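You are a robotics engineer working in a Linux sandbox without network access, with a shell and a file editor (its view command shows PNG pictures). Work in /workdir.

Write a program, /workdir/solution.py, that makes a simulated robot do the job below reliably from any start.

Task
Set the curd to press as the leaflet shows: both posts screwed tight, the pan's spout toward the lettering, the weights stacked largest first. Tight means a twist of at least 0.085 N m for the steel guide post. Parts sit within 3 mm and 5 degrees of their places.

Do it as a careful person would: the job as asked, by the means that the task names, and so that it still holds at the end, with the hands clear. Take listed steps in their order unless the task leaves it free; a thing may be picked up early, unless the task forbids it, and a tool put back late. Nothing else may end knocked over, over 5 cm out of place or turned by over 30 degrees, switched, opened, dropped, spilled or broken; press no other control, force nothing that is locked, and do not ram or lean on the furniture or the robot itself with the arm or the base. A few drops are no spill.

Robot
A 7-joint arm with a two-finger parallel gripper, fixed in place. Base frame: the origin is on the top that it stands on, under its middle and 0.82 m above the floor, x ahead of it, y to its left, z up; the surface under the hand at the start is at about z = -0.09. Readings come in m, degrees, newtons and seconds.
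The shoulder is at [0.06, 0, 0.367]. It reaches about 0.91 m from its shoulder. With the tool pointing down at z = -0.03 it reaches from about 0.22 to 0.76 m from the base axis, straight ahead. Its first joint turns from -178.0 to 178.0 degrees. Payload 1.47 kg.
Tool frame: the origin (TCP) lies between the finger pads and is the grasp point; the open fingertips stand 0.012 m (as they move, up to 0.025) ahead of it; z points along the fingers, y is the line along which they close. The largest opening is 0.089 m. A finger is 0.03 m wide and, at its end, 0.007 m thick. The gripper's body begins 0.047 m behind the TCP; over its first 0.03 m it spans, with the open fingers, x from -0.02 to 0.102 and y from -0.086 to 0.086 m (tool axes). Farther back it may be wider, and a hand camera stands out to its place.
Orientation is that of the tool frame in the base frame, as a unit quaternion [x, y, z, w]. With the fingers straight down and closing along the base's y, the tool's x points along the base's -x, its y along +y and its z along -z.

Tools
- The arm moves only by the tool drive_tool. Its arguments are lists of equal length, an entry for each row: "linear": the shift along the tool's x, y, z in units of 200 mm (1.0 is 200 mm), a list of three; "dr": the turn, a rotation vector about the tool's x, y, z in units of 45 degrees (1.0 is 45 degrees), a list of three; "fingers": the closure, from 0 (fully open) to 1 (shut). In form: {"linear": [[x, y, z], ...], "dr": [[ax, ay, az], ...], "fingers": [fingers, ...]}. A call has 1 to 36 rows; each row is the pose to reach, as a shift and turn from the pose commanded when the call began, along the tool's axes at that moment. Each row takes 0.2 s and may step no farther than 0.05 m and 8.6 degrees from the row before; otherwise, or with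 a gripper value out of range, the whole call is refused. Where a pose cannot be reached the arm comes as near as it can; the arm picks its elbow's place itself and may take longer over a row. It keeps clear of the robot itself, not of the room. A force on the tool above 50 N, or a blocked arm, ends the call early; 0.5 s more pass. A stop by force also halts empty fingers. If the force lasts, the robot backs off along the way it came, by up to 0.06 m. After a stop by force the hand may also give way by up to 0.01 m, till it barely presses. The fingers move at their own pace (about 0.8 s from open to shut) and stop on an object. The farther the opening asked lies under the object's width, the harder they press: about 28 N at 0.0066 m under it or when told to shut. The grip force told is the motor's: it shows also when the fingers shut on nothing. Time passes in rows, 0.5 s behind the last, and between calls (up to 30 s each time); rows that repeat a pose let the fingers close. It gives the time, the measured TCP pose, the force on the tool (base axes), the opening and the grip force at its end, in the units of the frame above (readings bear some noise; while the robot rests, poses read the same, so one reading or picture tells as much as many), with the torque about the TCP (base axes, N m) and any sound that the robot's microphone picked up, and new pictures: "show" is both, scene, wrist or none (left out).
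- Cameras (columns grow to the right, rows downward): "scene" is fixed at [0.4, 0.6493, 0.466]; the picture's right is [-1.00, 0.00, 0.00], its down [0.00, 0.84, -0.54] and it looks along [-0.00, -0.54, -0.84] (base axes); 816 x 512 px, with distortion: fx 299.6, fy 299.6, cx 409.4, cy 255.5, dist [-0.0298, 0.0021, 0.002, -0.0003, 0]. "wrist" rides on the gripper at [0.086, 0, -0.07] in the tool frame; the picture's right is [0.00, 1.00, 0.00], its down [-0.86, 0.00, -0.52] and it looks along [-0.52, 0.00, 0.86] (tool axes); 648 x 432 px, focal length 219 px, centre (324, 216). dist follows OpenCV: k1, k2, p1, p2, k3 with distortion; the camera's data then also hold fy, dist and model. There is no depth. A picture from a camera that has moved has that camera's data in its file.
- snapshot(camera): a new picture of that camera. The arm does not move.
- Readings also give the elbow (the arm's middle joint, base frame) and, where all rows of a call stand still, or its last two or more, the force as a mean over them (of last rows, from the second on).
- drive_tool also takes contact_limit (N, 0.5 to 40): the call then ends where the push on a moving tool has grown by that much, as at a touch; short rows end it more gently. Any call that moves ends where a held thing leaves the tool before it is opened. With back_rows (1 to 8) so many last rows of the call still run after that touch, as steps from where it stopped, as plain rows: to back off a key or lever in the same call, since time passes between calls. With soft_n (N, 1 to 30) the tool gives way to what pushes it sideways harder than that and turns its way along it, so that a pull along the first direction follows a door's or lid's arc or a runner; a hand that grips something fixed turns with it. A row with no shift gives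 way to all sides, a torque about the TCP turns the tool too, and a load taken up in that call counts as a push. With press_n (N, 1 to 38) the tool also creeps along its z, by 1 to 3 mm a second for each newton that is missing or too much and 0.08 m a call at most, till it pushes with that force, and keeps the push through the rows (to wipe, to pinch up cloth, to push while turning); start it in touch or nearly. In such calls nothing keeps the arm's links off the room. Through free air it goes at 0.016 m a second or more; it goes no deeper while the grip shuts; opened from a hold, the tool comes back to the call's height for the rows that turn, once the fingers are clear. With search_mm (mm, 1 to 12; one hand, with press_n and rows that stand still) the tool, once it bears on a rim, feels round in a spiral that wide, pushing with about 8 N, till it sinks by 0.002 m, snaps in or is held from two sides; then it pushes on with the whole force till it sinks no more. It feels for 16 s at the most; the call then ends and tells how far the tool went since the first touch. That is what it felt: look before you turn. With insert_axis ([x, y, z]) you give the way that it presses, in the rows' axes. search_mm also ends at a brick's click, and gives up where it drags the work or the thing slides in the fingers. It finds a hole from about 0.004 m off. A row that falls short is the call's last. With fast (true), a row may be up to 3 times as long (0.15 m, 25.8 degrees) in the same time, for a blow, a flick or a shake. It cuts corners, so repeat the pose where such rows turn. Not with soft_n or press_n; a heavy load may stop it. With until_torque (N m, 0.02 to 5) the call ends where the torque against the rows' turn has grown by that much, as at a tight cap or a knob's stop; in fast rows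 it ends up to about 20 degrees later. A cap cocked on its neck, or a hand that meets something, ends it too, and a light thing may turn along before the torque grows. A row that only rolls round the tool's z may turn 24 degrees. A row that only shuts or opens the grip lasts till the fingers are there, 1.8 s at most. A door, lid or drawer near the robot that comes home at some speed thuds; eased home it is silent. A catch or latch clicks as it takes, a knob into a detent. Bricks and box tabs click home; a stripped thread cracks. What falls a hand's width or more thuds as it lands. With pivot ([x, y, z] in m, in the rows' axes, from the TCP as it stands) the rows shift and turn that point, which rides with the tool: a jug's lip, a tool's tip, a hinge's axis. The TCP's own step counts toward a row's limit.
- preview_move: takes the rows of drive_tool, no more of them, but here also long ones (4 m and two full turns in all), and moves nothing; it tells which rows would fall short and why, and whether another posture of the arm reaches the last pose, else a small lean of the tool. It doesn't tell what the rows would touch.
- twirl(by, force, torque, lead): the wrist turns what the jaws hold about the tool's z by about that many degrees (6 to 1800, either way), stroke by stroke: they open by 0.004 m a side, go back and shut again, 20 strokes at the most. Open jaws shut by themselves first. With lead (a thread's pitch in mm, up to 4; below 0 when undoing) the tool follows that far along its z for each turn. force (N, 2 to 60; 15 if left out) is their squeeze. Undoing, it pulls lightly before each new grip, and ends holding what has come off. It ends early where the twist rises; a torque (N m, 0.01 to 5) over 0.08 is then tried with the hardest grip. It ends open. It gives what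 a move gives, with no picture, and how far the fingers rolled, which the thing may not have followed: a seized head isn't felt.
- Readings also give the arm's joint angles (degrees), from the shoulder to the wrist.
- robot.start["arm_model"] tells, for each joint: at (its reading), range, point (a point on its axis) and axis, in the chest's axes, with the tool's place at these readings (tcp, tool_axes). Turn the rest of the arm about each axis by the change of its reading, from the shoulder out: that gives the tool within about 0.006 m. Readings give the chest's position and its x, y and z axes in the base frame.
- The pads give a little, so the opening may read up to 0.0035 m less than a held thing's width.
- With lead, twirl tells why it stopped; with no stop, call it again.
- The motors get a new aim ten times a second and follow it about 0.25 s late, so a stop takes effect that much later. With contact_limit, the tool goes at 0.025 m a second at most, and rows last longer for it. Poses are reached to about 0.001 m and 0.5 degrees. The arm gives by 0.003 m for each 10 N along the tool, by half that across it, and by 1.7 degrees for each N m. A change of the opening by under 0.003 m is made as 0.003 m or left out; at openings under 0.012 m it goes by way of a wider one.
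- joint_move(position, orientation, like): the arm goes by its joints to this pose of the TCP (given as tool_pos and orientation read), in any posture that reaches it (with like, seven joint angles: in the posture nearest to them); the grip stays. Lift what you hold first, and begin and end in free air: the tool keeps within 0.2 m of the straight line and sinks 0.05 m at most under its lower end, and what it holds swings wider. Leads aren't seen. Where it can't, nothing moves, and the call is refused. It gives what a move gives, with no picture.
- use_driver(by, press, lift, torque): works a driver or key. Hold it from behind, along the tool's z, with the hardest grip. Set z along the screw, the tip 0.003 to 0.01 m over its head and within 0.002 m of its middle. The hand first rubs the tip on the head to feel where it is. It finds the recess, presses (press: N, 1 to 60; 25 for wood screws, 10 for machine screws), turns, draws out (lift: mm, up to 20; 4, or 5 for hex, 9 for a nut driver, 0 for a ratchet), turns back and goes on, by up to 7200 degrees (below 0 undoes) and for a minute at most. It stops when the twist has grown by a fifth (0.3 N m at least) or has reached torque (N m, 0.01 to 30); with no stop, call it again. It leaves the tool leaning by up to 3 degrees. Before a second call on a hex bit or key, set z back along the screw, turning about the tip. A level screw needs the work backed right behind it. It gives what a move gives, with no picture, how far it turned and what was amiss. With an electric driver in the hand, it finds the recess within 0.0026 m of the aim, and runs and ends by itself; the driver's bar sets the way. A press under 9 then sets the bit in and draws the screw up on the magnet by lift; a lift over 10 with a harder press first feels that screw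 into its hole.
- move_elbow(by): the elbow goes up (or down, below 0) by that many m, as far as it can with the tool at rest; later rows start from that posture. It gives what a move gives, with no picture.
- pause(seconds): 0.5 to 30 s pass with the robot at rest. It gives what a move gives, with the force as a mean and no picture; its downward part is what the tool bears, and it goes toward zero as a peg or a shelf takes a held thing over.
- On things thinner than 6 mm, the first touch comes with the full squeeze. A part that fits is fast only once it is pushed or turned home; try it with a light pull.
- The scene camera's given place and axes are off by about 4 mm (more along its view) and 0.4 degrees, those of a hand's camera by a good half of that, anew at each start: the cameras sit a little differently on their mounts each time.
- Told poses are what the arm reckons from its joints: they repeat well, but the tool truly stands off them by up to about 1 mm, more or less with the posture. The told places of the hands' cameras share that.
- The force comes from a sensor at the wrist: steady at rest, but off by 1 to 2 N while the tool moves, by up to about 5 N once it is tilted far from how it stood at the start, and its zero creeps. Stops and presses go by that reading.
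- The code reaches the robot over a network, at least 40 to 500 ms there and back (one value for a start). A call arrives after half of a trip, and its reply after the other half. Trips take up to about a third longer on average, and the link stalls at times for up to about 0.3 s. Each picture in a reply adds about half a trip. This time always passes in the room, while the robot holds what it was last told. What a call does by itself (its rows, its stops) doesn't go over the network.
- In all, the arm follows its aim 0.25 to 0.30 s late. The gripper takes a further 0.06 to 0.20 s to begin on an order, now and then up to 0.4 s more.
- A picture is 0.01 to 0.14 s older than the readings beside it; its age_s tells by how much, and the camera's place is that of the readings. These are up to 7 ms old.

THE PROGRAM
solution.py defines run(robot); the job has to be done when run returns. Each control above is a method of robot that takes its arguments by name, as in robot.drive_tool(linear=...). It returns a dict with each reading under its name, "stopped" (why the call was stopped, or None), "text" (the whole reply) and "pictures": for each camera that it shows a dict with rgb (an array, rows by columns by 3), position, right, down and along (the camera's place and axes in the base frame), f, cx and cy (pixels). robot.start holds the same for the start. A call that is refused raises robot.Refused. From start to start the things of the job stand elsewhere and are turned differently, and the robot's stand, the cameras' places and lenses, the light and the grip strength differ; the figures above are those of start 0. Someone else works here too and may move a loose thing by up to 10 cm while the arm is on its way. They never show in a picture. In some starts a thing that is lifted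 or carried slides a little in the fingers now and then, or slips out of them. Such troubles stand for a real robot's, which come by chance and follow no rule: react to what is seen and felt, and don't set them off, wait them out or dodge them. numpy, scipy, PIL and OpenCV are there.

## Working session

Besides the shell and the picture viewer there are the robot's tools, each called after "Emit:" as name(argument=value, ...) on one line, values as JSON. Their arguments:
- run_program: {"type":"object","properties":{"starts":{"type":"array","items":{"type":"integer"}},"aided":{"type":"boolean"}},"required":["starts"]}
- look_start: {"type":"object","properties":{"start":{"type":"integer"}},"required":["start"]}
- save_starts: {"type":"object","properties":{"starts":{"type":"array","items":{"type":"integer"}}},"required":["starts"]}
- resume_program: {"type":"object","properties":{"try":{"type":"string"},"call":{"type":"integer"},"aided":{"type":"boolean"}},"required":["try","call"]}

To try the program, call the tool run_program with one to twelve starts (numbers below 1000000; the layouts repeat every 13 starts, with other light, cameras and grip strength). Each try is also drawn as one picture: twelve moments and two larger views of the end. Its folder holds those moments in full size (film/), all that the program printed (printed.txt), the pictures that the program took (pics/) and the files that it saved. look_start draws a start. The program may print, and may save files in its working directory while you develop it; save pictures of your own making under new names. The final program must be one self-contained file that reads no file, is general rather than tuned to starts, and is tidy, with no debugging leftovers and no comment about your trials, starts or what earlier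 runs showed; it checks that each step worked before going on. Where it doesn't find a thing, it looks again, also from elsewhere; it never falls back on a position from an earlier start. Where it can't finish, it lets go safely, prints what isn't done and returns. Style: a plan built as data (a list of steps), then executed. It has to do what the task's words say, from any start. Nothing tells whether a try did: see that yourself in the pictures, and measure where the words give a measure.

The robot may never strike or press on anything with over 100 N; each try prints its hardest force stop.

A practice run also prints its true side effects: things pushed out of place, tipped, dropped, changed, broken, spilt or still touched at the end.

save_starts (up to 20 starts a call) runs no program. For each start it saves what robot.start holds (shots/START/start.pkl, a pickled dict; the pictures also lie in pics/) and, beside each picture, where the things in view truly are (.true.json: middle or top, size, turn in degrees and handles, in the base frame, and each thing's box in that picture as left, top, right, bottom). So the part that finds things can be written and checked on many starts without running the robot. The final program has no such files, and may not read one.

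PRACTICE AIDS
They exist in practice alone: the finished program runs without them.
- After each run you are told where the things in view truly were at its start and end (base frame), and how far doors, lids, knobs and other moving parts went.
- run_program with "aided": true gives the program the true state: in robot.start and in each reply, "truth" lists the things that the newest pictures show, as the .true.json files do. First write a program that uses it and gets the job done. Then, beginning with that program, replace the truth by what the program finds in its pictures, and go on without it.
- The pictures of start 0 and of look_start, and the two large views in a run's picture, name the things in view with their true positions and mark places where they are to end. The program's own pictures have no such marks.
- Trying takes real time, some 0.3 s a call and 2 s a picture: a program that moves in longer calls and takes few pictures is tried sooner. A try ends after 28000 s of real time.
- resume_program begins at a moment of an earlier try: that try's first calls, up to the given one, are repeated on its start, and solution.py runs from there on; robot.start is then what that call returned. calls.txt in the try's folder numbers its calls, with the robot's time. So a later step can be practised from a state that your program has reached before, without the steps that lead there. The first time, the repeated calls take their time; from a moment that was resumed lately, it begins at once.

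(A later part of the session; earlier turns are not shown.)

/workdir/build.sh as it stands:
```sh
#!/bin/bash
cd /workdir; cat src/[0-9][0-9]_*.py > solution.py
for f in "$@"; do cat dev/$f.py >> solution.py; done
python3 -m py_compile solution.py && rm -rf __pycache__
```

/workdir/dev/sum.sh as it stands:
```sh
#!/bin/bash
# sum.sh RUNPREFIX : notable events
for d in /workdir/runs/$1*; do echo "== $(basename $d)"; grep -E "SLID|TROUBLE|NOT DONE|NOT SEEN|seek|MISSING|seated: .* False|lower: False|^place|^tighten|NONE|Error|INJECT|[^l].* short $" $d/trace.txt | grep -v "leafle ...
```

Emit:
run_program(starts=[54,73,80,78,63,117,104,109,64,71,72,97], aided=true)

```text
start 54: the program ran to its end; ended at 987 s after 379 calls; force stops 0; side effects: none; picture: runs/023_start54/film.png
truly, at the start (base frame, m): cheese press base middle [0.524, 0.24, -0.07], turned 142.0 degrees; blue whey pan middle [0.753, 0.35, -0.079], turned -136.0 degrees; wrapped curd middle [0.487, 0.45, -0.066], turned 50.0 degrees; perforated cheese hoop middle [0.585, 0.383, -0.055], turned 129.0 degrees; wooden follower middle [0.681, 0.139, -0.062], turned 17.0 degrees; pressing bar middle [0.601, -0.052, -0.04], turned 46.0 degrees; large iron weight middle [0.36, 0.338, -0.076], turned -69.0 degrees; medium iron weight middle [0.298, 0.476, -0.079], turned 7.0 degrees; small iron weight middle [0.743, 0.025, -0.079], turned -3.0 degrees; steel guide post middle [0.23, 0.313, -0.002], turned 147.0 degrees; steel guide post middle [0.179, 0.346, -0.002], turned 147.0 degrees; leaflet middle [0.342, 0.06, 0.043], turned 135.0 degrees; sock middle [0.245, -0.288, 0.005], its own corners (two of the hem, then the upper outer ends) [[0.436, -0.262, 0.007], [0.239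, -0.198, 0.002], [0.063, -0.372, 0.003], [0.125, -0.424, 0.003]], the middle of its top edge [0.291, -0.265, 0.002], 100% lying open
truly, at the end (base frame, m): cheese press base middle [0.525, 0.24, -0.07], turned 142.0 degrees; blue whey pan middle [0.533, 0.25, -0.058], turned 142.0 degrees; perforated cheese hoop middle [0.525, 0.24, -0.03], turned 91.0 degrees; wooden follower middle [0.525, 0.24, 0.008], turned 12.0 degrees; pressing bar middle [0.525, 0.24, 0.086], turned 142.0 degrees; large iron weight middle [0.525, 0.241, 0.066], turned -62.0 degrees; medium iron weight middle [0.526, 0.24, 0.091], turned -30.0 degrees; small iron weight middle [0.525, 0.24, 0.114], turned 19.0 degrees; steel guide post middle [0.592, 0.187, 0.017], turned 55.0 degrees; steel guide post middle [0.458, 0.292, 0.017], turned 108.0 degrees; leaflet middle [0.342, 0.06, 0.043], turned 135.0 degrees; curd stand middle [0.431, 0.448, -0.087], turned 103.0 degrees; drilled post rest middle [0.204, 0.328, -0.072], turned 147.0 degrees

start 73: the program ran to its end; ended at 884 s after 322 calls; force stops 0; side effects: none; picture: runs/023_start73/film.png
truly, at the start (base frame, m): cheese press base middle [0.564, -0.07, -0.07], turned 85.0 degrees; blue whey pan middle [0.576, -0.351, -0.079], turned -14.0 degrees; wrapped curd middle [0.628, 0.253, -0.07], turned -125.0 degrees; perforated cheese hoop middle [0.803, -0.09, -0.055], turned 113.0 degrees; wooden follower middle [0.751, 0.003, -0.062], turned -134.0 degrees; pressing bar middle [0.444, -0.315, -0.04], turned -75.0 degrees; large iron weight middle [0.313, 0.256, -0.076], turned 79.0 degrees; medium iron weight middle [0.457, 0.115, -0.079], turned 111.0 degrees; small iron weight middle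 [0.754, -0.369, -0.079], turned -57.0 degrees; steel guide post middle [0.497, 0.2, -0.002], turned 93.0 degrees; steel guide post middle [0.493, 0.26, -0.002], turned 93.0 degrees; leaflet middle [0.279, -0.016, 0.043], turned 91.0 degrees; curd stand middle [0.623, 0.135, -0.087], turned 90.0 degrees; drilled post rest middle [0.495, 0.23, -0.072], turned 93.0 degrees
truly, at the end (base frame, m): cheese press base middle [0.564, -0.071, -0.07], turned 84.0 degrees; blue whey pan middle [0.578, -0.072, -0.058], turned 84.0 degrees; perforated cheese hoop middle [0.564, -0.07, -0.03], turned 62.0 degrees; wooden follower middle [0.564, -0.071, 0.008], turned 176.0 degrees; pressing bar middle [0.565, -0.071, 0.086], turned -96.0 degrees; large iron weight middle [0.565, -0.07, 0.066], turned 43.0 degrees; medium iron weight middle [0.566, -0.071, 0.091], turned 75.0 degrees; small iron weight middle [0.566, -0.071, 0.114], turned -33.0 degrees; steel guide post middle [0.556, -0.155, 0.017], turned 16.0 degrees; steel guide post middle [0.573, 0.014, 0.017], turned 58.0 degrees; leaflet middle [0.279, -0.016, 0.043], turned 91.0 degrees; curd stand middle [0.623, 0.135, -0.087], turned 90.0 degrees; drilled post rest middle [0.495, 0.23, -0.072], turned 93.0 degrees

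start 80: the program ran to its end; ended at 814 s after 348 calls; force stops 0; side effects: none; picture: runs/023_start80/film.png
truly, at the start (base frame, m): cheese press base middle [0.524, 0.24, -0.07], turned 142.0 degrees; blue whey pan middle [0.753, 0.35, -0.079], turned -136.0 degrees; wrapped curd middle [0.487, 0.45, -0.066], turned 50.0 degrees; perforated cheese hoop middle [0.585, 0.383, -0.055], turned 129.0 degrees; wooden follower middle [0.681, 0.139, -0.062], turned 17.0 degrees; pressing bar middle [0.601, -0.052, -0.04], turned 46.0 degrees; large iron weight middle [0.36, 0.338, -0.076], turned -69.0 degrees; medium iron weight middle [0.298, 0.476, -0.079], turned 7.0 degrees; small iron weight middle [0.743, 0.025, -0.079], turned -3.0 degrees; steel guide post middle [0.23, 0.313, -0.002], turned 147.0 degrees; steel guide post middle [0.179, 0.346, -0.002], turned 147.0 degrees; leaflet middle [0.342, 0.06, 0.043], turned 135.0 degrees; leaflet middle [0.707, -0.354, 0.043], turned 135.0 degrees
truly, at the end (base frame, m): cheese press base middle [0.525, 0.24, -0.07], turned 142.0 degrees; blue whey pan middle [0.533, 0.25, -0.058], turned 142.0 degrees; perforated cheese hoop middle [0.525, 0.241, -0.03], turned 92.0 degrees; wooden follower middle [0.525, 0.242, 0.008], turned 15.0 degrees; pressing bar middle [0.525, 0.239, 0.086], turned 142.0 degrees; large iron weight middle [0.526, 0.239, 0.066], turned -62.0 degrees; medium iron weight middle [0.526, 0.239, 0.091], turned -51.0 degrees; small iron weight middle [0.525, 0.24, 0.114], turned 19.0 degrees; steel guide post middle [0.591, 0.187, 0.017], turned 172.0 degrees; steel guide post middle [0.458, 0.292, 0.017], turned 109.0 degrees; leaflet middle [0.342, 0.06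, 0.043], turned 135.0 degrees; curd stand middle [0.431, 0.448, -0.087], turned 103.0 degrees; drilled post rest middle [0.204, 0.329, -0.072], turned 147.0 degrees

start 78: the program ran to its end; ended at 768 s after 319 calls; force stops 0; side effects: none; picture: runs/023_start78/film.png
truly, at the start (base frame, m): cheese press base middle [0.492, 0.345, -0.07], turned 141.0 degrees; blue whey pan middle [0.73, 0.282, -0.079], turned 132.0 degrees; wrapped curd middle [0.333, 0.538, -0.07], turned -81.0 degrees; perforated cheese hoop middle [0.701, 0.425, -0.055], turned 120.0 degrees; wooden follower middle [0.555, 0.5, -0.062], turned -96.0 degrees; pressing bar middle [0.625, 0.116, -0.04], turned 136.0 degrees; large iron weight middle [0.296, 0.433, -0.076], turned -76.0 degrees; medium iron weight middle [0.338, 0.683, -0.079], turned 136.0 degrees; small iron weight middle [0.707, 0.136, -0.079], turned -29.0 degrees; steel guide post middle [0.188, 0.462, -0.002], turned 119.0 degrees; steel guide post middle [0.159, 0.514, -0.002], turned 119.0 degrees; leaflet middle [0.338, 0.162, 0.043], turned 133.0 degrees
truly, at the end (base frame, m): cheese press base middle [0.491, 0.343, -0.07], turned 141.0 degrees; blue whey pan middle [0.5, 0.353, -0.058], turned 141.0 degrees; perforated cheese hoop middle [0.491, 0.344, -0.03], turned 171.0 degrees; wooden follower middle [0.491, 0.344, 0.008], turned -135.0 degrees; pressing bar middle [0.491, 0.343, 0.086], turned 141.0 degrees; large iron weight middle [0.49, 0.343, 0.066], turned -85.0 degrees; medium iron weight middle [0.49, 0.343, 0.091], turned 96.0 degrees; small iron weight middle [0.49, 0.343, 0.114], turned -9.0 degrees; steel guide post middle [0.557, 0.289, 0.017], turned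 72.0 degrees; steel guide post middle [0.425, 0.397, 0.017], turned 86.0 degrees; leaflet middle [0.338, 0.162, 0.043], turned 133.0 degrees; curd stand middle [0.416, 0.536, -0.087], turned 135.0 degrees

start 63: the program ran to its end; ended at 961 s after 342 calls; force stops 0; side effects: none; picture: runs/023_start63/film.png
truly, at the start (base frame, m): cheese press base middle [0.459, 0.246, -0.07], turned 157.0 degrees; blue whey pan middle [0.764, 0.33, -0.079], turned -141.0 degrees; wrapped curd middle [0.202, 0.476, -0.07], turned -136.0 degrees; perforated cheese hoop middle [0.61, 0.509, -0.055], turned -85.0 degrees; wooden follower middle [0.554, 0.431, -0.062], turned 64.0 degrees; pressing bar middle [0.641, 0.02, -0.04], turned 141.0 degrees; large iron weight middle [0.281, 0.33, -0.076], turned -130.0 degrees; medium iron weight middle [0.462, 0.581, -0.079], turned -37.0 degrees; small iron weight middle [0.768, 0.06, -0.079], turned -37.0 degrees; steel guide post middle [0.327, 0.523, -0.002], turned 165.0 degrees; steel guide post middle [0.269, 0.539, -0.002], turned 165.0 degrees; leaflet middle [0.295, 0.097, 0.043], turned 137.0 degrees; leaflet middle [0.671, -0.319, 0.043], turned 135.0 degrees; hive roof middle [0.827, -0.177, -0.055], turned 135.0 degrees
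truly, at the end (base frame, m): cheese press base middle [0.459, 0.246, -0.07], turned 157.0 degrees; blue whey pan middle [0.464, 0.257, -0.058], turned 157.0 degrees; perforated cheese hoop middle [0.459, 0.246, -0.03], turned -108.0 degrees; wooden follower middle [0.46, 0.246, 0.008], turned 41.0 degrees; pressing bar middle [0.458, 0.246, 0.086], turned 157.0 degrees; large iron weight middle [0.458, 0.246, 0.066], turned -108.0 degrees; medium iron weight middle [0.459, 0.246, 0.091], turned -60.0 degrees; small iron weight middle [0.458, 0.246, 0.114], turned -1.0 degrees; steel guide post middle [0.537, 0.213, 0.017], turned 173.0 degrees; steel guide post middle [0.38, 0.279, 0.017], turned 137.0 degrees; leaflet middle [0.295, 0.097, 0.043], turned 137.0 degrees; curd stand middle [0.416, 0.465, -0.087], turned 135.0 degrees; drilled post rest middle [0.298, 0.531, -0.072], turned 165.0 degrees

start 117: the program ran to its end; ended at 864 s after 320 calls; force stops 0; side effects: none; picture: runs/023_start117/film.png
truly, at the start (base frame, m): cheese press base middle [0.492, 0.345, -0.07], turned 141.0 degrees; blue whey pan middle [0.73, 0.282, -0.079], turned 132.0 degrees; wrapped curd middle [0.333, 0.538, -0.07], turned -81.0 degrees; perforated cheese hoop middle [0.701, 0.425, -0.055], turned 120.0 degrees; wooden follower middle [0.555, 0.5, -0.062], turned -96.0 degrees; pressing bar middle [0.625, 0.116, -0.04], turned 136.0 degrees; large iron weight middle [0.296, 0.433, -0.076], turned -76.0 degrees; medium iron weight middle [0.338, 0.683, -0.079], turned 136.0 degrees; small iron weight middle [0.707, 0.136, -0.079], turned -29.0 degrees; steel guide post middle [0.188, 0.462, -0.002], turned 119.0 degrees; steel guide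 post middle [0.159, 0.514, -0.002], turned 119.0 degrees; leaflet middle [0.338, 0.162, 0.043], turned 133.0 degrees
truly, at the end (base frame, m): cheese press base middle [0.492, 0.345, -0.07], turned 141.0 degrees; blue whey pan middle [0.501, 0.355, -0.058], turned 141.0 degrees; perforated cheese hoop middle [0.492, 0.344, -0.03], turned 171.0 degrees; wooden follower middle [0.492, 0.344, 0.008], turned -135.0 degrees; pressing bar middle [0.492, 0.344, 0.086], turned 141.0 degrees; large iron weight middle [0.493, 0.345, 0.066], turned -85.0 degrees; medium iron weight middle [0.492, 0.344, 0.091], turned 97.0 degrees; small iron weight middle [0.492, 0.344, 0.114], turned 6.0 degrees; steel guide post middle [0.558, 0.291, 0.017], turned 68.0 degrees; steel guide post middle [0.426, 0.398, 0.017], turned 97.0 degrees; leaflet middle [0.338, 0.162, 0.043], turned 133.0 degrees; curd stand middle [0.416, 0.536, -0.087], turned 135.0 degrees

start 104: the program ran to its end; ended at 816 s after 321 calls; force stops 0; side effects: none; picture: runs/023_start104/film.png
truly, at the start (base frame, m): cheese press base middle [0.492, 0.345, -0.07], turned 141.0 degrees; blue whey pan middle [0.73, 0.282, -0.079], turned 132.0 degrees; wrapped curd middle [0.333, 0.538, -0.07], turned -81.0 degrees; perforated cheese hoop middle [0.701, 0.425, -0.055], turned 120.0 degrees; wooden follower middle [0.555, 0.5, -0.062], turned -96.0 degrees; pressing bar middle [0.625, 0.116, -0.04], turned 136.0 degrees; large iron weight middle [0.296, 0.433, -0.076], turned -76.0 degrees; medium iron weight middle [0.338, 0.683, -0.079], turned 136.0 degrees; small iron weight middle [0.707, 0.136, -0.079], turned -29.0 degrees; steel guide post middle [0.188,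 0.462, -0.002], turned 119.0 degrees; steel guide post middle [0.159, 0.514, -0.002], turned 119.0 degrees; leaflet middle [0.338, 0.162, 0.043], turned 133.0 degrees; leaflet middle [0.671, -0.248, 0.043], turned 135.0 degrees
truly, at the end (base frame, m): cheese press base middle [0.491, 0.344, -0.07], turned 141.0 degrees; blue whey pan middle [0.5, 0.354, -0.058], turned 141.0 degrees; perforated cheese hoop middle [0.491, 0.344, -0.03], turned 171.0 degrees; wooden follower middle [0.492, 0.344, 0.008], turned -135.0 degrees; pressing bar middle [0.492, 0.344, 0.086], turned 141.0 degrees; large iron weight middle [0.491, 0.344, 0.066], turned -85.0 degrees; medium iron weight middle [0.491, 0.344, 0.091], turned 97.0 degrees; small iron weight middle [0.491, 0.344, 0.114], turned -8.0 degrees; steel guide post middle [0.557, 0.29, 0.017], turned 68.0 degrees; steel guide post middle [0.426, 0.398, 0.017], turned 81.0 degrees; leaflet middle [0.338, 0.162, 0.043], turned 133.0 degrees; curd stand middle [0.416, 0.536, -0.087], turned 135.0 degrees

start 109: the program ran to its end; ended at 774 s after 318 calls; force stops 0; side effects: none; picture: runs/023_start109/film.png
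truly, at the start (base frame, m): cheese press base middle [0.465, 0.242, -0.07], turned 131.0 degrees; blue whey pan middle [0.789, 0.222, -0.079], turned 36.0 degrees; wrapped curd middle [0.413, 0.597, -0.07], turned -99.0 degrees; perforated cheese hoop middle [0.603, 0.385, -0.055], turned 122.0 degrees; wooden follower middle [0.533, 0.443, -0.062], turned -153.0 degrees; pressing bar middle [0.623, 0.063, -0.04], turned 133.0 degrees; large iron weight middle [0.329, 0.411, -0.076], turned 21.0 degrees; medium iron weight middle [0.234, 0.467, -0.079], turned 119.0 degrees; small iron weight middle [0.624, 0.164, -0.079], turned 131.0 degrees; steel guide post middle [0.161, 0.357, -0.002], turned 107.0 degrees; steel guide post middle [0.144, 0.414, -0.002], turned 107.0 degrees; leaflet middle [0.351, 0.09, 0.043], turned 135.0 degrees; leaflet middle [0.671, -0.319, 0.043], turned 135.0 degrees; hive roof middle [0.827, -0.177, -0.055], turned 135.0 degrees; purple cell plug middle [0.879, -0.012, -0.078], turned 135.0 degrees
truly, at the end (base frame, m): cheese press base middle [0.464, 0.241, -0.07], turned 131.0 degrees; blue whey pan middle [0.474, 0.25, -0.058], turned 131.0 degrees; perforated cheese hoop middle [0.464, 0.241, -0.03], turned 73.0 degrees; wooden follower middle [0.465, 0.241, 0.008], turned 154.0 degrees; pressing bar middle [0.464, 0.242, 0.086], turned 131.0 degrees; large iron weight middle [0.464, 0.241, 0.066], turned -29.0 degrees; medium iron weight middle [0.464, 0.241, 0.091], turned 85.0 degrees; small iron weight middle [0.464, 0.241, 0.114], turned -158.0 degrees; steel guide post middle [0.519, 0.177, 0.017], turned 59.0 degrees; steel guide post middle [0.409, 0.305, 0.017], turned 81.0 degrees; leaflet middle [0.351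, 0.09, 0.043], turned 135.0 degrees; curd stand middle [0.416, 0.465, -0.087], turned 135.0 degrees

start 64: the program ran to its end; ended at 847 s after 331 calls; force stops 0; side effects: none; picture: runs/023_start64/film.png
truly, at the start (base frame, m): cheese press base middle [0.476, -0.026, 0.02], turned 145.0 degrees; blue whey pan middle [0.211, 0.028, 0.011], turned 144.0 degrees; wrapped curd middle [0.389, -0.343, 0.026], turned -173.0 degrees; perforated cheese hoop middle [0.238, -0.208, 0.035], turned -169.0 degrees; wooden follower middle [0.43, -0.17, 0.028], turned -71.0 degrees; pressing bar middle [0.345, 0.207, 0.05], turned -121.0 degrees; large iron weight middle [0.506, -0.402, 0.014], turned 36.0 degrees; medium iron weight middle [0.575, -0.166, 0.011], turned -118.0 degrees; small iron weight middle [0.262, 0.285, 0.011], turned 8.0 degrees; steel guide post middle [0.677, -0.205, 0.088], turned -27.0 degrees; steel guide post middle [0.731, -0.232, 0.088], turned -27.0 degrees; leaflet middle [0.641, 0.102, 0.133], turned -45.0 degrees
truly, at the end (base frame, m): cheese press base middle [0.476, -0.026, 0.02], turned 145.0 degrees; blue whey pan middle [0.483, -0.015, 0.032], turned 145.0 degrees; perforated cheese hoop middle [0.476, -0.026, 0.06], turned -129.0 degrees; wooden follower middle [0.476, -0.026, 0.098], turned -31.0 degrees; pressing bar middle [0.477, -0.026, 0.176], turned -35.0 degrees; large iron weight middle [0.477, -0.026, 0.156], turned 76.0 degrees; medium iron weight middle [0.477, -0.026, 0.181], turned -92.0 degrees; small iron weight middle [0.476, -0.026, 0.204], turned 3.0 degrees; steel guide post middle [0.406, 0.023, 0.107], turned 7.0 degrees; steel guide post middle [0.545, -0.075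, 0.107], turned -9.0 degrees; leaflet middle [0.641, 0.102, 0.133], turned -45.0 degrees; drilled post rest middle [0.704, -0.219, 0.018], turned -27.0 degrees; curd stand middle [0.413, -0.309, 0.003], turned -56.0 degrees

start 71: the program ran to its end; ended at 802 s after 309 calls; force stops 0; side effects: none; picture: runs/023_start71/film.png
truly, at the start (base frame, m): cheese press base middle [0.499, -0.022, 0.02], turned 136.0 degrees; blue whey pan middle [0.337, -0.196, 0.011], turned 55.0 degrees; wrapped curd middle [0.599, -0.375, 0.02], turned 96.0 degrees; perforated cheese hoop middle [0.225, -0.024, 0.035], turned 145.0 degrees; wooden follower middle [0.435, -0.35, 0.028], turned -77.0 degrees; pressing bar middle [0.301, 0.173, 0.05], turned -50.0 degrees; large iron weight middle [0.64, -0.13, 0.014], turned -54.0 degrees; medium iron weight middle [0.379, -0.072, 0.011], turned 34.0 degrees; small iron weight middle [0.242, 0.1, 0.011], turned -91.0 degrees; steel guide post middle [0.754, -0.149, 0.088], turned -77.0 degrees; steel guide post middle [0.768, -0.208, 0.088], turned -77.0 degrees; leaflet middle [0.621, 0.128, 0.133], turned -45.0 degrees; curd stand middle [0.504, -0.253, 0.003], turned -45.0 degrees
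truly, at the end (base frame, m): cheese press base middle [0.499, -0.022, 0.02], turned 136.0 degrees; blue whey pan middle [0.508, -0.012, 0.032], turned 136.0 degrees; perforated cheese hoop middle [0.498, -0.022, 0.06], turned 146.0 degrees; wooden follower middle [0.499, -0.022, 0.098], turned -31.0 degrees; pressing bar middle [0.5, -0.022, 0.176], turned -44.0 degrees; large iron weight middle [0.5, -0.022, 0.156], turned -98.0 degrees; medium iron weight middle [0.5, -0.022, 0.181], turned 155.0 degrees; small iron weight middle [0.5, -0.022, 0.204], turned -119.0 degrees; steel guide post middle [0.438, 0.037, 0.107], turned -52.0 degrees; steel guide post middle [0.56, -0.081, 0.107], turned -58.0 degrees; leaflet middle [0.621, 0.128, 0.133], turned -45.0 degrees; curd stand middle [0.504, -0.253, 0.003], turned -45.0 degrees; drilled post rest middle [0.761, -0.179, 0.018], turned -76.0 degrees

start 72: the program ran to its end; ended at 936 s after 362 calls; force stops 0; side effects: none; picture: runs/023_start72/film.png
truly, at the start (base frame, m): cheese press base middle [0.468, 0.303, -0.07], turned 134.0 degrees; blue whey pan middle [0.674, 0.199, -0.079], turned -51.0 degrees; wrapped curd middle [0.412, 0.574, -0.064], turned 163.0 degrees; perforated cheese hoop middle [0.725, 0.366, -0.055], turned -155.0 degrees; wooden follower middle [0.555, 0.543, -0.062], turned -122.0 degrees; pressing bar middle [0.763, 0.132, -0.04], turned -125.0 degrees; large iron weight middle [0.152, 0.461, -0.076], turned -1.0 degrees; medium iron weight middle [0.226, 0.603, -0.079], turned -50.0 degrees; small iron weight middle [0.632, 0.315, -0.079], turned -7.0 degrees; steel guide post middle [0.295, 0.46, -0.002], turned 137.0 degrees; steel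 guide post middle [0.251, 0.501, -0.002], turned 137.0 degrees; leaflet middle [0.326, 0.182, 0.043], turned 134.0 degrees; sock middle [0.209, -0.182, 0.005], its own corners (two of the hem, then the upper outer ends) [[0.401, -0.156, 0.007], [0.204, -0.092, 0.002], [0.028, -0.266, 0.003], [0.09, -0.318, 0.003]], the middle of its top edge [0.256, -0.159, 0.002], 100% lying open; drilled post rest middle [0.273, 0.481, -0.072], turned 137.0 degrees
truly, at the end (base frame, m): cheese press base middle [0.469, 0.303, -0.07], turned 133.0 degrees; blue whey pan middle [0.479, 0.312, -0.058], turned 134.0 degrees; perforated cheese hoop middle [0.47, 0.304, -0.03], turned 150.0 degrees; wooden follower middle [0.469, 0.304, 0.008], turned 169.0 degrees; pressing bar middle [0.469, 0.303, 0.086], turned -47.0 degrees; large iron weight middle [0.469, 0.303, 0.066], turned -63.0 degrees; medium iron weight middle [0.469, 0.303, 0.091], turned -142.0 degrees; small iron weight middle [0.468, 0.302, 0.114], turned 6.0 degrees; steel guide post middle [0.527, 0.242, 0.017], turned 63.0 degrees; steel guide post middle [0.41, 0.365, 0.017], turned 106.0 degrees; leaflet middle [0.326, 0.182, 0.043], turned 134.0 degrees; drilled post rest middle [0.273, 0.481, -0.072], turned 137.0 degrees; curd stand middle [0.452, 0.587, -0.087], turned 129.0 degrees

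start 97: the program ran to its end; ended at 851 s after 311 calls; force stops 0; side effects: none; picture: runs/023_start97/film.png
truly, at the start (base frame, m): cheese press base middle [0.499, -0.022, 0.02], turned 136.0 degrees; blue whey pan middle [0.337, -0.196, 0.011], turned 55.0 degrees; wrapped curd middle [0.599, -0.375, 0.02], turned 96.0 degrees; perforated cheese hoop middle [0.225, -0.024, 0.035], turned 145.0 degrees; wooden follower middle [0.435, -0.35, 0.028], turned -77.0 degrees; pressing bar middle [0.301, 0.173, 0.05], turned -50.0 degrees; large iron weight middle [0.64, -0.13, 0.014], turned -54.0 degrees; medium iron weight middle [0.379, -0.072, 0.011], turned 34.0 degrees; small iron weight middle [0.242, 0.1, 0.011], turned -91.0 degrees; steel guide post middle [0.754, -0.149, 0.088], turned -77.0 degrees; steel guide post middle [0.768, -0.208, 0.088], turned -77.0 degrees; curd stand middle [0.504, -0.253, 0.003], turned -45.0 degrees; leaflet middle [0.621, 0.128, 0.133], turned -45.0 degrees; drilled post rest middle [0.761, -0.179, 0.018], turned -77.0 degrees
truly, at the end (base frame, m): cheese press base middle [0.498, -0.022, 0.02], turned 136.0 degrees; blue whey pan middle [0.507, -0.013, 0.032], turned 136.0 degrees; perforated cheese hoop middle [0.498, -0.022, 0.06], turned 146.0 degrees; wooden follower middle [0.499, -0.022, 0.098], turned -31.0 degrees; pressing bar middle [0.499, -0.022, 0.176], turned -44.0 degrees; large iron weight middle [0.499, -0.022, 0.156], turned -83.0 degrees; medium iron weight middle [0.499, -0.022, 0.181], turned 155.0 degrees; small iron weight middle [0.499, -0.022, 0.204], turned -119.0 degrees; steel guide post middle [0.437, 0.037, 0.107], turned -60.0 degrees; steel guide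 post middle [0.56, -0.081, 0.107], turned -60.0 degrees; leaflet middle [0.621, 0.128, 0.133], turned -45.0 degrees; curd stand middle [0.504, -0.253, 0.003], turned -45.0 degrees; drilled post rest middle [0.761, -0.179, 0.018], turned -76.0 degrees
```

```bash
cd /workdir; dev/sum.sh 023 160 10
```

```text
== 023_start104
== 023_start109
 search: follower MISSING
 in_fingers: follower 0.72 hold [ 0.6 0.2 53.4] [-1.2 0.1] err [ 0.4 -0.6 -0.2] lean 1.3/0 SLID
== 023_start117
 search: curd MISSING
 search: follower MISSING
== 023_start54
 search: rack 0.70; curd stand 0.82; pan MISSING; curd 0.73; hoop 0.80; follower 0.63; bar 0.73; large weight 0.85; medium weight 0.78; small weight 0.77
 in_fingers: second post 0.71 hold [ -0.1 -0.3 152.6] [0.1 0.1] err [ 0. 0.4 -0.4] lean 0.1/0 SLID
 attempt: place second post try 1 NOT DONE t=322
 attempt: place pan try 1 NOT DONE t=521
 search: follower MISSING
 search: medium weight MISSING
== 023_start63
 attempt: place pan try 1 NOT DONE t=464
 in_fingers: pan 0.84 hold [ -0.8 -46.4 42.4] [0.5 0.2] err [-1.4 -0.4 -2.3] lean 0.7/2 yaw -0.4 SLID
== 023_start64
 in_fingers: pan 0.79 hold [-4.8 46. 48.1] [40.1 0.2] err [-0.1 -0.1 -0.6] lean 16.5/17 yaw 0.8 SLID
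 attempt: place pan try 1 NOT DONE t=429
== 023_start71
== 023_start72
 in_fingers: curd 0.72 hold [-0.7 -0.2 42.4] [ 0.1 -0.3] err [-0.1 0.6 -0.3] lean 0.6/1 SLID
 TROUBLE in drive_tool place/take: it slipped out of the fingers
place hoop: it slipped out of the fingers
 attempt: place hoop try 1 NOT DONE t=538
 seek: hoop 4 views 0.76 at [725.1 368.6 -89.5] leeway 0 err [ 0.1 -0.4 0.5] lean 0.0/0
 TROUBLE in drive_tool place/take: it slipped out of the fingers
place hoop: it slipped out of the fingers
 attempt: place hoop try 2 NOT DONE t=588
 seek: hoop 4 views 0.76 at [726.9 369.4 -89.6] leeway 0 err [-0.1 -0.6 0.4] lean 0.0/0
 in_fingers: hoop 0.75 hold [-18.4 0.2 71.3] [12.6 -0.1] err [ 0.6 -0. -1.9] lean 2.3/2 SLID
== 023_start73
== 023_start78
== 023_start80
 attempt: place pan try 1 NOT DONE t=404
== 023_start97
```

View /workdir/runs/023_start54/film.png

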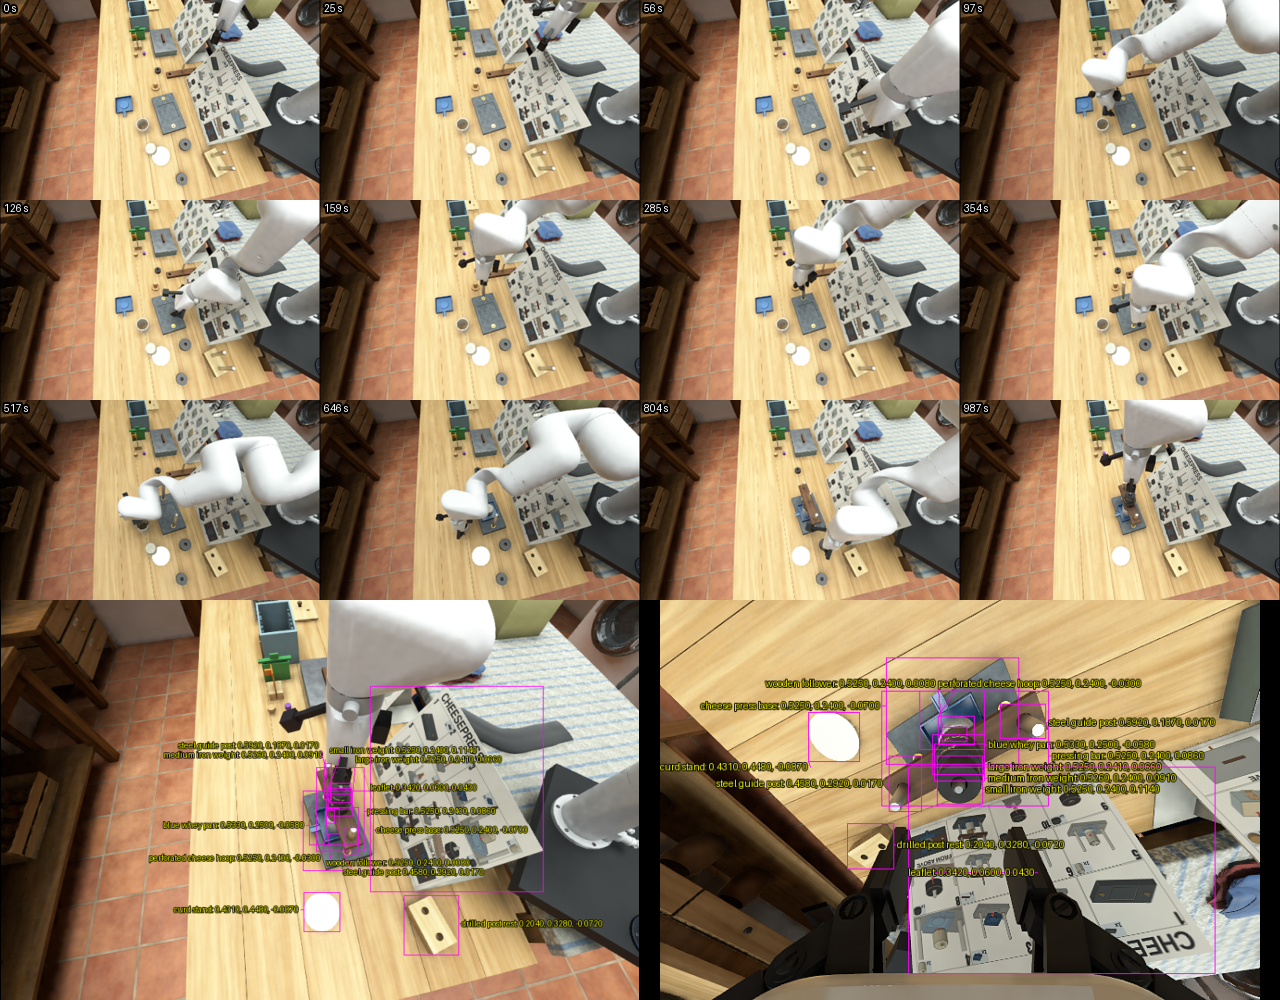

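```bash
cd /workdir && for s in 54 80 78; do head -6 runs/023_start$s/trace.txt | cut -c1-150; done; for s in 54 109 117; do echo == $s; grep -n -B3 -A7 -E "search: (follower|curd|medium weight) MISSING" runs/023_start$s/trace.txt | cut -c1-170 | grep -E "search|sight|in_fingers|choose" ; done
```

```text
      2.2 drive survey/find_base p [476.8 -51.1 357.5] miss [-0.5  0.4  0.3] F [0.1, -0.2, 0.1] w 88.7 g 0.0   
      4.1 joint survey/find_base p [477.  -51.3 357.4] miss [ 0.2 -0.2 -0.1] F [-0.1, 0.0, 0.1] w 88.7 g 0.1   
      7.0 joint survey/find_base p [476.7 -51.1 357.9] miss [-0.1  0.   0.4] F [0.2, 0.1, 0.0] w 88.7 g 0.1   
      9.2 joint survey/find_base p [476.9 -51.1 357.5] miss [0.1 0.  0. ] F [-0.1, 0.3, -0.1] w 88.7 g 0.0   
     11.2 joint survey/find_base p [476.9 -51.3 357.8] miss [ 0.1 -0.2  0.3] F [-0.2, -0.1, 0.1] w 88.7 g 0.1   
     12.8 joint find_base/views_from p [556.6 -61.1 357.8] miss [ 0.1 -0.   0. ] F [-0.1, 0.4, 0.2] w 88.7 g 0.1   
      2.0 drive survey/find_base p [526.8 -53.2 356.9] miss [0.  0.  0.2] F [-0.2, 0.0, -0.2] w 88.8 g 0.0   
      3.7 joint survey/find_base p [526.8 -53.7 356.7] miss [ 0.  -0.5 -0.2] F [0.0, 0.2, -0.6] w 88.8 g 0.1   
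      5.7 joint survey/find_base p [527.  -53.2 357.3] miss [0.2 0.  0.4] F [0.0, 0.1, 0.2] w 88.8 g 0.1   
      7.7 joint survey/find_base p [527.1 -53.2 357.3] miss [0.3 0.  0.4] F [-0.1, 0.0, 0.1] w 88.8 g 0.2   
      9.3 joint find_base/views_from p [556.4 -56.3 357. ] miss [-0.4  0.3 -0.3] F [-0.4, -0.5, 0.8] w 88.8 g 0.0   
   view 0
      2.1 drive survey/find_base p [457.1  73.1 370.8] miss [ 0.1 -0.4  0.4] F [-0.3, -0.1, -0.3] w 88.9 g 0.1   
      4.2 joint survey/find_base p [457.4  73.4 370.3] miss [ 0.3  0.3 -0.5] F [-0.1, 0.1, -0.1] w 88.9 g 0.1   
      6.4 joint survey/find_base p [456.9  73.1 370.8] miss [-0.2  0.   0. ] F [-0.1, 0.1, -0.1] w 88.9 g 0.0   
      7.9 joint find_base/views_from p [551.9  90.9 371.1] miss [0.1 0.4 0.3] F [-0.1, 0.4, 0.6] w 88.9 g 0.1   
   view 0
     10.3 joint find_base/views_from p [ 544.6 -124.4  370.6] miss [ 0.7  1.4 -0.2] F [0.6, 0.3, 0.4] w 88.9 g 0.1   
== 54
353-  search: follower 0.52 err [ 0.1 -0.4 -1.6] lean 0.0/0 [0.3s]
356:  search: follower MISSING [0.3s]
361-  in_fingers: follower 0.62 hold [-0.4  0.  54.7] [-0.1 -0. ] err [-0.3 -0.3 -1.6] lean 0.1/0 [0.6s]
487-  search: medium weight 0.64 err [-0.6 -0.1  0.4] lean 0.0/0 [0.1s]
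490:  search: medium weight MISSING [0.4s]
495-  in_fingers: medium weight 0.69 hold [-0.9 -0.  29.6] [0.1 0. ] err [-0.1 -0.1  0.5] lean 0.2/0 [0.6s]
== 109
278-  search: follower 0.52 err [ 0.4 -0.5 -1.2] lean 0.0/0 [0.4s]
281:  search: follower MISSING [0.3s]
286-  in_fingers: follower 0.72 hold [ 0.6  0.2 53.4] [-1.2  0.1] err [ 0.4 -0.6 -0.2] lean 1.3/0 SLID [0.5s]
== 117
196-  search: curd 0.56 err [0.3 1.2 1.6] lean 0.5/0 [0.1s]
199:  search: curd MISSING [0.2s]
204-  in_fingers: curd 0.78 hold [-0.2 -0.1 34.3] [ 0.4 -0. ] err [ 0.2 -0.2  1. ] lean 0.5/0 [0.0s]
279-  search: follower 0.50 err [-0.1  0.2  1.6] lean 0.0/0 [0.5s]
282:  search: follower MISSING [0.3s]
287-  in_fingers: follower 0.66 hold [ 0.7 -0.2 54.7] [-0.3  0. ] err [0.2 0.1 0.4] lean 0.4/0 [0.8s]
```

```bash
cd /workdir && cat src/40_vision.py
```

```text
# ---------------------------------------------------------------- seeing

def camera_axes(picture):
    return Rotation.from_matrix(np.array([picture["right"], picture["down"], picture["along"]]).T).as_matrix()


def tint(rgb):
    logs = np.log(rgb + 4)
    return np.stack([logs[..., 0] - logs[..., 1], logs[..., 2] - logs[..., 1], logs[..., 1]], -1)


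def likeness(tints, colour):
    """From 1 for the same colour to 0 for quite another."""
    return 1 / (1 + ((tints - np.float32(colour)) ** 2) @ np.float32([0.11 ** -2, 0.14 ** -2, 0.55 ** -2]))


class Grid:
    """The cells of a level square; columns run along x, rows along y."""

    def __init__(self, centre, half, cell):
        self.cell, self.size = cell, 2 * int(half / cell) + 1
        self.corner = centre[:2] - cell * (self.size // 2)

    def place(self, row, column, z):
        return np.r_[self.corner + self.cell * np.array([column, row]), z]

    def pixels(self, points):
        return (points[..., :2] - self.corner) / self.cell


def sample(image, pixels, how=cv2.INTER_LINEAR):
    if not len(pixels):
        return np.zeros(pixels.shape[:-1] + image.shape[2:], image.dtype)
    grid = pixels.reshape(len(pixels), -1, 2).astype(np.float32)
    return cv2.remap(image, grid, None, how).reshape(pixels.shape[:-1] + image.shape[2:])


class View:
    """A picture from the hand's camera, with the hand itself masked out."""

    def __init__(self, picture, tool, width, mount):
        self.image = cv2.GaussianBlur(picture["rgb"].astype(np.float32), (0, 0), 0.6)
        self.told = Pose(tool.p, camera_axes(picture))
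        self.focal, self.centre = picture["f"], np.array([picture["cx"], picture["cy"]]) - 0.5
        self.tool, self.mount = tool, mount
        self.free = np.ones(self.image.shape[:2], np.uint8)
        for solid in finger_solids(width) + HAND_BODY[:1]:
            self.paint(self.free, solid.at(tool), 1.5 * MM, 0)
        self.free[:3] = self.free[-3:] = self.free[:, :3] = self.free[:, -3:] = 0

    @property
    def camera(self):
        return self.told @ self.mount

    def project(self, points):
        local = self.camera.local(points)
        return self.focal * local[..., :2] / np.maximum(local[..., 2:], 0.005) + self.centre

    def paint(self, mask, solid, margin, value):
        outline = self.project(Solid(solid.pose, solid.half + margin, solid.round).skin(0.03))
        cv2.fillConvexPoly(mask, cv2.convexHull(outline.astype(np.int32)), value)

    def without(self, solids):
        """The same view with these solids masked out."""
        view = copy(self)
        view.free = self.free.copy()
        for solid in solids:
            self.paint(view.free, solid, 6 * MM, 0)
        return view

    def shows(self, points, solids=()):
        seen = sample(self.free, self.project(points), cv2.INTER_NEAREST) > 0
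        for solid in solids:
            seen &= ~solid.hides(points, self.camera.p)
        return seen

    def flatten(self, image, grid, z):
        """The image laid on the grid at height z, and how well each cell is seen."""
        camera = self.camera
        plane = np.c_[np.eye(3, 2) * grid.cell, grid.place(0, 0, z) - camera.p]
        warp = np.array([[self.focal, 0, self.centre[0]], [0, self.focal, self.centre[1]], [0, 0, 1]]) @ camera.R.T @ plane
        flat, free = (cv2.warpPerspective(layer, warp, (grid.size, grid.size), flags=how | cv2.WARP_INVERSE_MAP)
                      for layer, how in ((image, cv2.INTER_LINEAR), (self.free, cv2.INTER_NEAREST)))
        x, y = np.float32(plane[:2, 2:] + grid.cell * np.arange(grid.size))
        ahead = np.float32(camera.R[:, 2])
        free = cv2.erode(free, None) * (ahead[0] * x + ahead[1] * y[:, None] + ahead[2] * np.float32(plane[2, 2]) > 0)
        return flat, free * np.float32(0.1) / (x ** 2 + y[:, None] ** 2 + np.float32(plane[2, 2] ** 2))

    def edges_of(self, form, others=()):
        """The edges of a placed shape that this picture should show."""
        edges = form.contour(self.camera.p)
        return edges[self.shows(edges[:, :3], form.solids + list(others))]

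    def crossings(self, edges):
        pixels = self.project(edges[:, :3])
        along = unit(self.project(edges[:, :3] + 0.1 * MM * edges[:, 3:]) - pixels + 1e-9)
        return pixels, along, along[:, ::-1] * (1, -1)

    def match(self, edges, reach):
        """For model edges: the pixel offset to the picture's edge, its strength and its gradient in space."""
        pixels, along, across = self.crossings(edges)
        steps = np.arange(-reach - 1, reach + 1.01, 0.5)
        spots = pixels[:, None] + steps[:, None] * across[:, None]
        profile = sum(sample(self.image, spots + k * along[:, None]) for k in (-1, 0, 1)) / 3
        slope = np.linalg.norm(profile[:, 2:] - profile[:, :-2], axis=-1)
        before, peak, after = slope[:, :-2], slope[:, 1:-1], slope[:, 2:]
        merit = np.sqrt(peak) * ((peak >= before) & (peak > after)) / (1 + (steps[2:-2] / reach) ** 2)
        best = np.arange(len(edges)), merit.argmax(1)
        bend = np.minimum(before[best] - 2 * peak[best] + after[best], -1e-6)
        offset = steps[2:-2][best[1]] + 0.25 * np.clip((before[best] - after[best]) / bend, -1, 1)
        strength = np.where(merit[best] > 0, peak[best] ** 2 / (peak[best] ** 2 + 5.0 ** 2), 0)
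        local = self.camera.local(edges[:, :3])
        gradient = np.c_[across, -(across * local[:, :2]).sum(1) / local[:, 2]] * self.focal / local[:, 2:]
        return offset, strength, gradient @ self.camera.R.T

    def support(self, edges):
        """For model edges: near 1 where the picture has such an edge, near 0 on average elsewhere."""
        pixels, along, across = self.crossings(edges)
        over, beside = (((sample(self.image, pixels + 0.7 * way) - sample(self.image, pixels - 0.7 * way)) ** 2).sum(-1)
                        for way in (across, along))
        return (over - beside) / (over + beside + 8.0 ** 2)


def fit(views, form, pose, spread, reaches, others=(), mount=None):
    """Move a shape onto the pictures' edges.

    Spread tells how far it may be off, along and about its own axes. A mount that is given is corrected too.
    """
    stiffness = np.r_[np.asarray(spread), [4 * MM] * 3, [0.4 * DEG] * 3] ** -2.0
    size, moved = 12 if mount else 6, np.zeros(12)
    for reach in reaches:
        normal, pull = np.diag(stiffness), -stiffness * moved
        placed = form.at(pose)
        for view in views:
            edges, camera = view.edges_of(placed, others), view.camera
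            if len(edges):
                offset, strength, gradient = view.match(edges, reach)
                weight = 0.2 * strength / (1 + (offset / (0.25 * reach + 0.15)) ** 2) ** 2
                J = np.hstack([gradient @ pose.R, np.cross(edges[:, :3] - pose.p, gradient) @ pose.R,
                               -gradient @ camera.R, -np.cross(edges[:, :3] - camera.p, gradient) @ camera.R])
                normal += J.T @ (J * weight[:, None])
                pull += J.T @ (weight * offset)
        step = np.linalg.solve(normal[:size, :size], pull[:size])
        moved[:size] += step
        pose = pose @ Pose(step[:3], turn(step[3:6]))
        if mount:
            mount.p, mount.R = mount.place(step[6:9]), mount.R @ turn(step[9:])
    return pose


def explore(views, form, pose, spread, judge, rounds, others=()):
    """Fit a shape from many starts about pose, closing in on the best. Returns the judge's mark and that pose."""
    draw, found = np.random.default_rng(0), []
    for k, count in enumerate(rounds):
        centres = [entry[1] for entry in found[:3]] or [pose]
        for n in range(count):
            offset = spread * draw.uniform(-2, 2, 6) * (draw.random(6) < 0.55) * 0.45 ** k
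            start = centres[n % len(centres)] @ Pose(offset[:3], turn(offset[3:]))
            fitted = fit(views, form, start, 0.4 * spread, (8, 5, 3, 2), others)
            found.append((judge(fitted), fitted))
        found.sort(key=mark, reverse=True)
    return found[0]


def mark(entry):
    return entry[0]


def agreement(views, form, table, others=()):
    """How well a placed shape explains the pictures: by its edges, and by its colour."""
    support, weights = [[0.0] * 10], [[1.0] * 10]
    colours, kinds = np.unique(form.spots[:, 3:], axis=0, return_inverse=True)
    alike, counts = np.zeros(len(colours)), np.ones(len(colours))
    for view in views:
        edges = view.edges_of(form, others)
        support.append(view.support(edges))
        weights.append(0.1 / ((edges[:, :3] - view.camera.p) ** 2).sum(1))
        seen = view.shows(form.spots[:, :3], form.solids + list(others))
        tints = tint(sample(view.image, view.project(form.spots[seen, :3]))) - table
        np.add.at(alike, kinds.ravel()[seen], likeness(tints, form.spots[seen, 3:]))
        np.add.at(counts, kinds.ravel()[seen], 1)
    edges = np.average(np.concatenate(support), weights=np.concatenate(weights))
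    return edges, np.prod(alike / counts) ** (1 / len(colours))


class Scan:
    """Edge directions and colours of level slices through the scene, averaged over some views."""

    def __init__(self, views, grid, level, table):
        self.views, self.grid, self.level, self.table = views, grid, level, table
        self.images = [cv2.GaussianBlur(v.image, (0, 0), 0.4 * grid.cell * v.focal / (v.camera.p[2] - level))
                       for v in views]
        self.slices = {}

    def slice(self, height, colour=None):
        """The likeness to a colour or, without one, the doubled edge angle as two layers."""
        key = round(height / (2 * MM)), colour
        if key not in self.slices:
            total, weight = 0, np.float32(0.15)
            for view, image in zip(self.views, self.images):
                flat, seen = view.flatten(image, self.grid, self.level + height)
                if colour:
                    layers = likeness(tint(flat) - self.table, colour)[None]
                else:
                    gx, gy = (cv2.Sobel(flat, -1, *way, scale=0.25) for way in ((1, 0), (0, 1)))
                    layers = np.stack([gy * gy - gx * gx, -2 * gx * gy]) @ np.ones(3, np.float32)
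                    layers /= np.hypot(*layers) + 12 ** 2
                total, weight = total + layers * seen, weight + seen
            self.slices[key] = total / weight
        return self.slices[key]

    def candidates(self, form, count):
        """The likeliest poses of a shape that stands on the table."""
        grid, size = self.grid, self.grid.size
        edges = form.edges[np.abs(form.edges[:, 5]) < 0.45]
        edges = edges[::1 + len(edges) // 100]
        pad = int(max(form.radius, np.abs(form.spots[:, :2]).max() * 1.5) / grid.cell) + 2
        padded = {}

        def layers(row, colour=None):
            whole = self.slice(row[2], colour)
            if id(whole) not in padded:
                padded[id(whole)] = np.pad(whole, ((0, 0), (pad, pad), (pad, pad)))
            i, j = pad + np.round(row[1::-1] / grid.cell).astype(int)
            return padded[id(whole)][:, i:i + size, j:j + size]

        best, best_yaw = np.zeros((2, size, size), np.float32)
        for yaw in np.linspace(0, form.symmetry, 1 + int(form.symmetry * form.radius / (2 * grid.cell)), endpoint=False):
            turned = Shape([], edges, form.spots).at(upright(np.zeros(3), yaw))
            lines = np.zeros_like(best)
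            for row in turned.edges:
                double = 2 * np.arctan2(row[4], row[3])
                for layer, share in zip(layers(row), (np.cos(double), np.sin(double))):
                    cv2.scaleAdd(layer, share / len(edges), lines, lines)
            score = lines * sum(layers(row, tuple(row[3:]))[0] for row in turned.spots) ** 2
            best_yaw[score > best] = yaw
            best = np.maximum(best, score)
        peaks = np.argwhere((best == ndimage.maximum_filter(best, 9)) & (best > 0))
        peaks = peaks[np.argsort(-best[tuple(peaks.T)])[:count]]
        return [upright(grid.place(i, j, self.level), best_yaw[i, j]) for i, j in peaks]


def find_table(views, centre, top):
    """The height below top at which the views' wood grain agrees best, and the wood's colour."""
    grid = Grid(centre, 0.55, 4 * MM)
    grains, woods = [], []
    for view in views:
        tints = tint(view.image)
        wood = (likeness(tints, (0.165, -0.33, 5.2)) > 0.35) & (view.free > 0)
        grain = cv2.GaussianBlur(tints[..., 2], (0, 0), 1.2) - cv2.GaussianBlur(tints[..., 2], (0, 0), 4)
        grains.append(np.tanh(grain / 0.01) * ndimage.binary_erosion(wood, iterations=3))
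        woods.append(tints[wood])

    def accord(z):
        flats = np.array([np.prod([flat, seen > 0], axis=0) for flat, seen in
                          (view.flatten(grain, grid, z) for view, grain in zip(views, grains))])
        return (flats.sum(0) ** 2).sum() / ((flats ** 2).sum() + 1)

    rough = max(np.arange(top - 0.45, top, 6 * MM), key=accord)
    return max(rough + np.arange(-6, 7) * MM, key=accord), np.median(np.vstack(woods), axis=0)


class Relief:
    """Whatever else stands about: the low space through which no view sees the table or a known thing."""

    def __init__(self, views, grid, level, table, known):
        self.grid, self.level, self.step = grid, level, 0.01
        masks = []
        for view in views:
            bare = (likeness(tint(view.image) - table, WOOD) > 0.45).astype(np.uint8)
            for solid in known:
                view.paint(bare, solid, 5 * MM, 1)
            masks.append(cv2.morphologyEx(bare, cv2.MORPH_CLOSE, np.ones((5, 5))))
        filled = np.zeros((18, grid.size, grid.size), bool)
        for k in range(13):
            flats = [view.flatten(mask, grid, level + k * self.step) for view, mask in zip(views, masks)]
            through = sum(flat * seen for flat, seen in flats)
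            filled[k] = through == 0
            if k == 0:
                self.ground = grid.cell * ndimage.distance_transform_edt(through > 0.7 * sum(seen for _, seen in flats))
            filled[k] &= filled[k - 1] if k else ndimage.binary_opening(filled[0])
        inside, outside = (ndimage.distance_transform_edt(part, (self.step, grid.cell, grid.cell))
                           for part in (filled, ~filled))
        self.distances = outside - inside

    def distance(self, points):
        points = np.atleast_2d(points)
        layers = (points[:, 2] - self.level) / self.step
        near = ndimage.map_coordinates(self.distances, [layers, *self.grid.pixels(points).T[::-1]], order=1, mode="nearest")
        return near + self.step * np.maximum(layers - len(self.distances), 0)

    def room(self, points):
        """How far the table is sure to reach round these points."""
        return sample(self.ground.astype(np.float32), self.grid.pixels(points))


def lettering(view, base, side):
    """How much the middle of a long side of the base is marked, compared with its ends; None if it is not in view."""
    x, z = np.meshgrid(np.arange(-90, 90.0), np.arange(6, 14.0))
    points = base.place(np.stack([x, np.full_like(x, 65 * side), z], -1) * MM)
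    seen = view.shows(points.reshape(-1, 3), [s.at(base) for s in BASE.solids]).reshape(x.shape).all(0)
    middle, ends = seen & (np.abs(x[0]) < 36), seen & (np.abs(x[0]) > 46)
    if middle.sum() < 50 or ends.sum() < 40:
        return None
    shade = tint(sample(view.image, view.project(points)))[..., 2].mean(0)
    ripple = np.abs(shade - ndimage.gaussian_filter1d(shade, 4))
    return shade[middle].mean() - np.median(shade[ends]) + 4 * (np.median(ripple[middle]) - np.median(ripple[ends]))
```

```bash
cd /workdir && cat dev/inject.py; grep -h -B2 -A1 "TROUBLE.*slipped" runs/0{12,13,14,16,17,18,23}_*/trace.txt 2>/dev/null | grep -E "TROUBLE" | sort | uniq -c; grep -H -A3 "TROUBLE.*slipped" runs/0{12,13,14,16,17,18,23}_*/trace.txt 2>/dev/null | grep -E "TROUBLE|place .*slipped" | sed 's/trace.txt//; s/runs.//' | cut -c1-100 | paste - - | awk '{print $1,$5,$(NF-7),$(NF-6)}'
```

```text
# ---- dev: forced drops in transit
_go = Hand.go
_INJ = {}
def _inject_go(self, stop):
    if 'parts' not in _INJ:
        rng = np.random.default_rng(int(self.robot.start['pictures']['wrist']['rgb'].sum()) % 100000)
        names = [s.part for s in PLAN if s.action == 'place']
        _INJ.update(rng=rng, parts=set(rng.choice(names, 4, replace=False)))
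    if self.held and self.held.name in _INJ['parts'] and np.hypot(*(stop.p - self.aim.p)[:2]) > 0.06:
        _INJ['parts'].remove(self.held.name); rng = _INJ['rng']
        qa, qb = np.radians(self.reading['joint angles']), self.arm.posture(stop); k = rng.uniform(0.0, 0.6)
        mid = self.arm.forward(qa + k * (qb - qa))[0]
        if k > 0.1: self.swing(mid)
        way = unit((stop.p - self.aim.p) * (1, 1, 0)); step = rng.uniform(0.008, 0.02)
        print(f'INJECT drop of {self.held.name} from {((self.pose @ self.hold).p[2] - self.bench.level) / MM:.0f} mm at {step * 5:.2f} m/s')
        self.asked = self.held.grip.parting
        self.rows([self.aim.shifted(way * step * (i + 1)) for i in range(3)])
    _go(self, stop)
Hand.go = _inject_go
      9    TROUBLE in drive_tool insert/carry: it slipped out of the fingers
      6    TROUBLE in drive_tool place/take: it slipped out of the fingers
      1    TROUBLE in drive_tool put_down/carry: it slipped out of the fingers
      4    TROUBLE in joint_move insert/carry: it slipped out of the fingers
013_start21/: place/take: 013_start21/-place curd:
013_start21/: place/take: small weight:
013_start23/: insert/carry: 013_start23/-place pan:
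013_start25/: insert/carry: 013_start25/-place hoop:
013_start26/: place/take: large weight:
013_start28/: insert/carry: first post:
014_start29/: insert/carry: first post:
014_start31/: insert/carry: first post:
014_start33/: insert/carry: first post:
014_start36/: insert/carry: first post:
017_start38/: put_down/carry: 017_start38/-place pan:
017_start40/: insert/carry: 017_start40/-place follower:
017_start40/: place/take: 017_start40/-place follower:
017_start45/: insert/carry: large weight:
017_start45/: insert/carry: small weight:
017_start48/: insert/carry: 017_start48/-place follower:
018_start48/: insert/carry: 018_start48/-place follower:
018_start48/: insert/carry: small weight:
023_start72/: place/take: 023_start72/-place hoop:
023_start72/: place/take: 023_start72/-place hoop:
```

```bash
cd /workdir && sed -i 's/self.swing(mid)/self.swing(mid, qa + k * (qb - qa))/' dev/inject.py && ./build.sh trace inject
```

```text
(no output)
```

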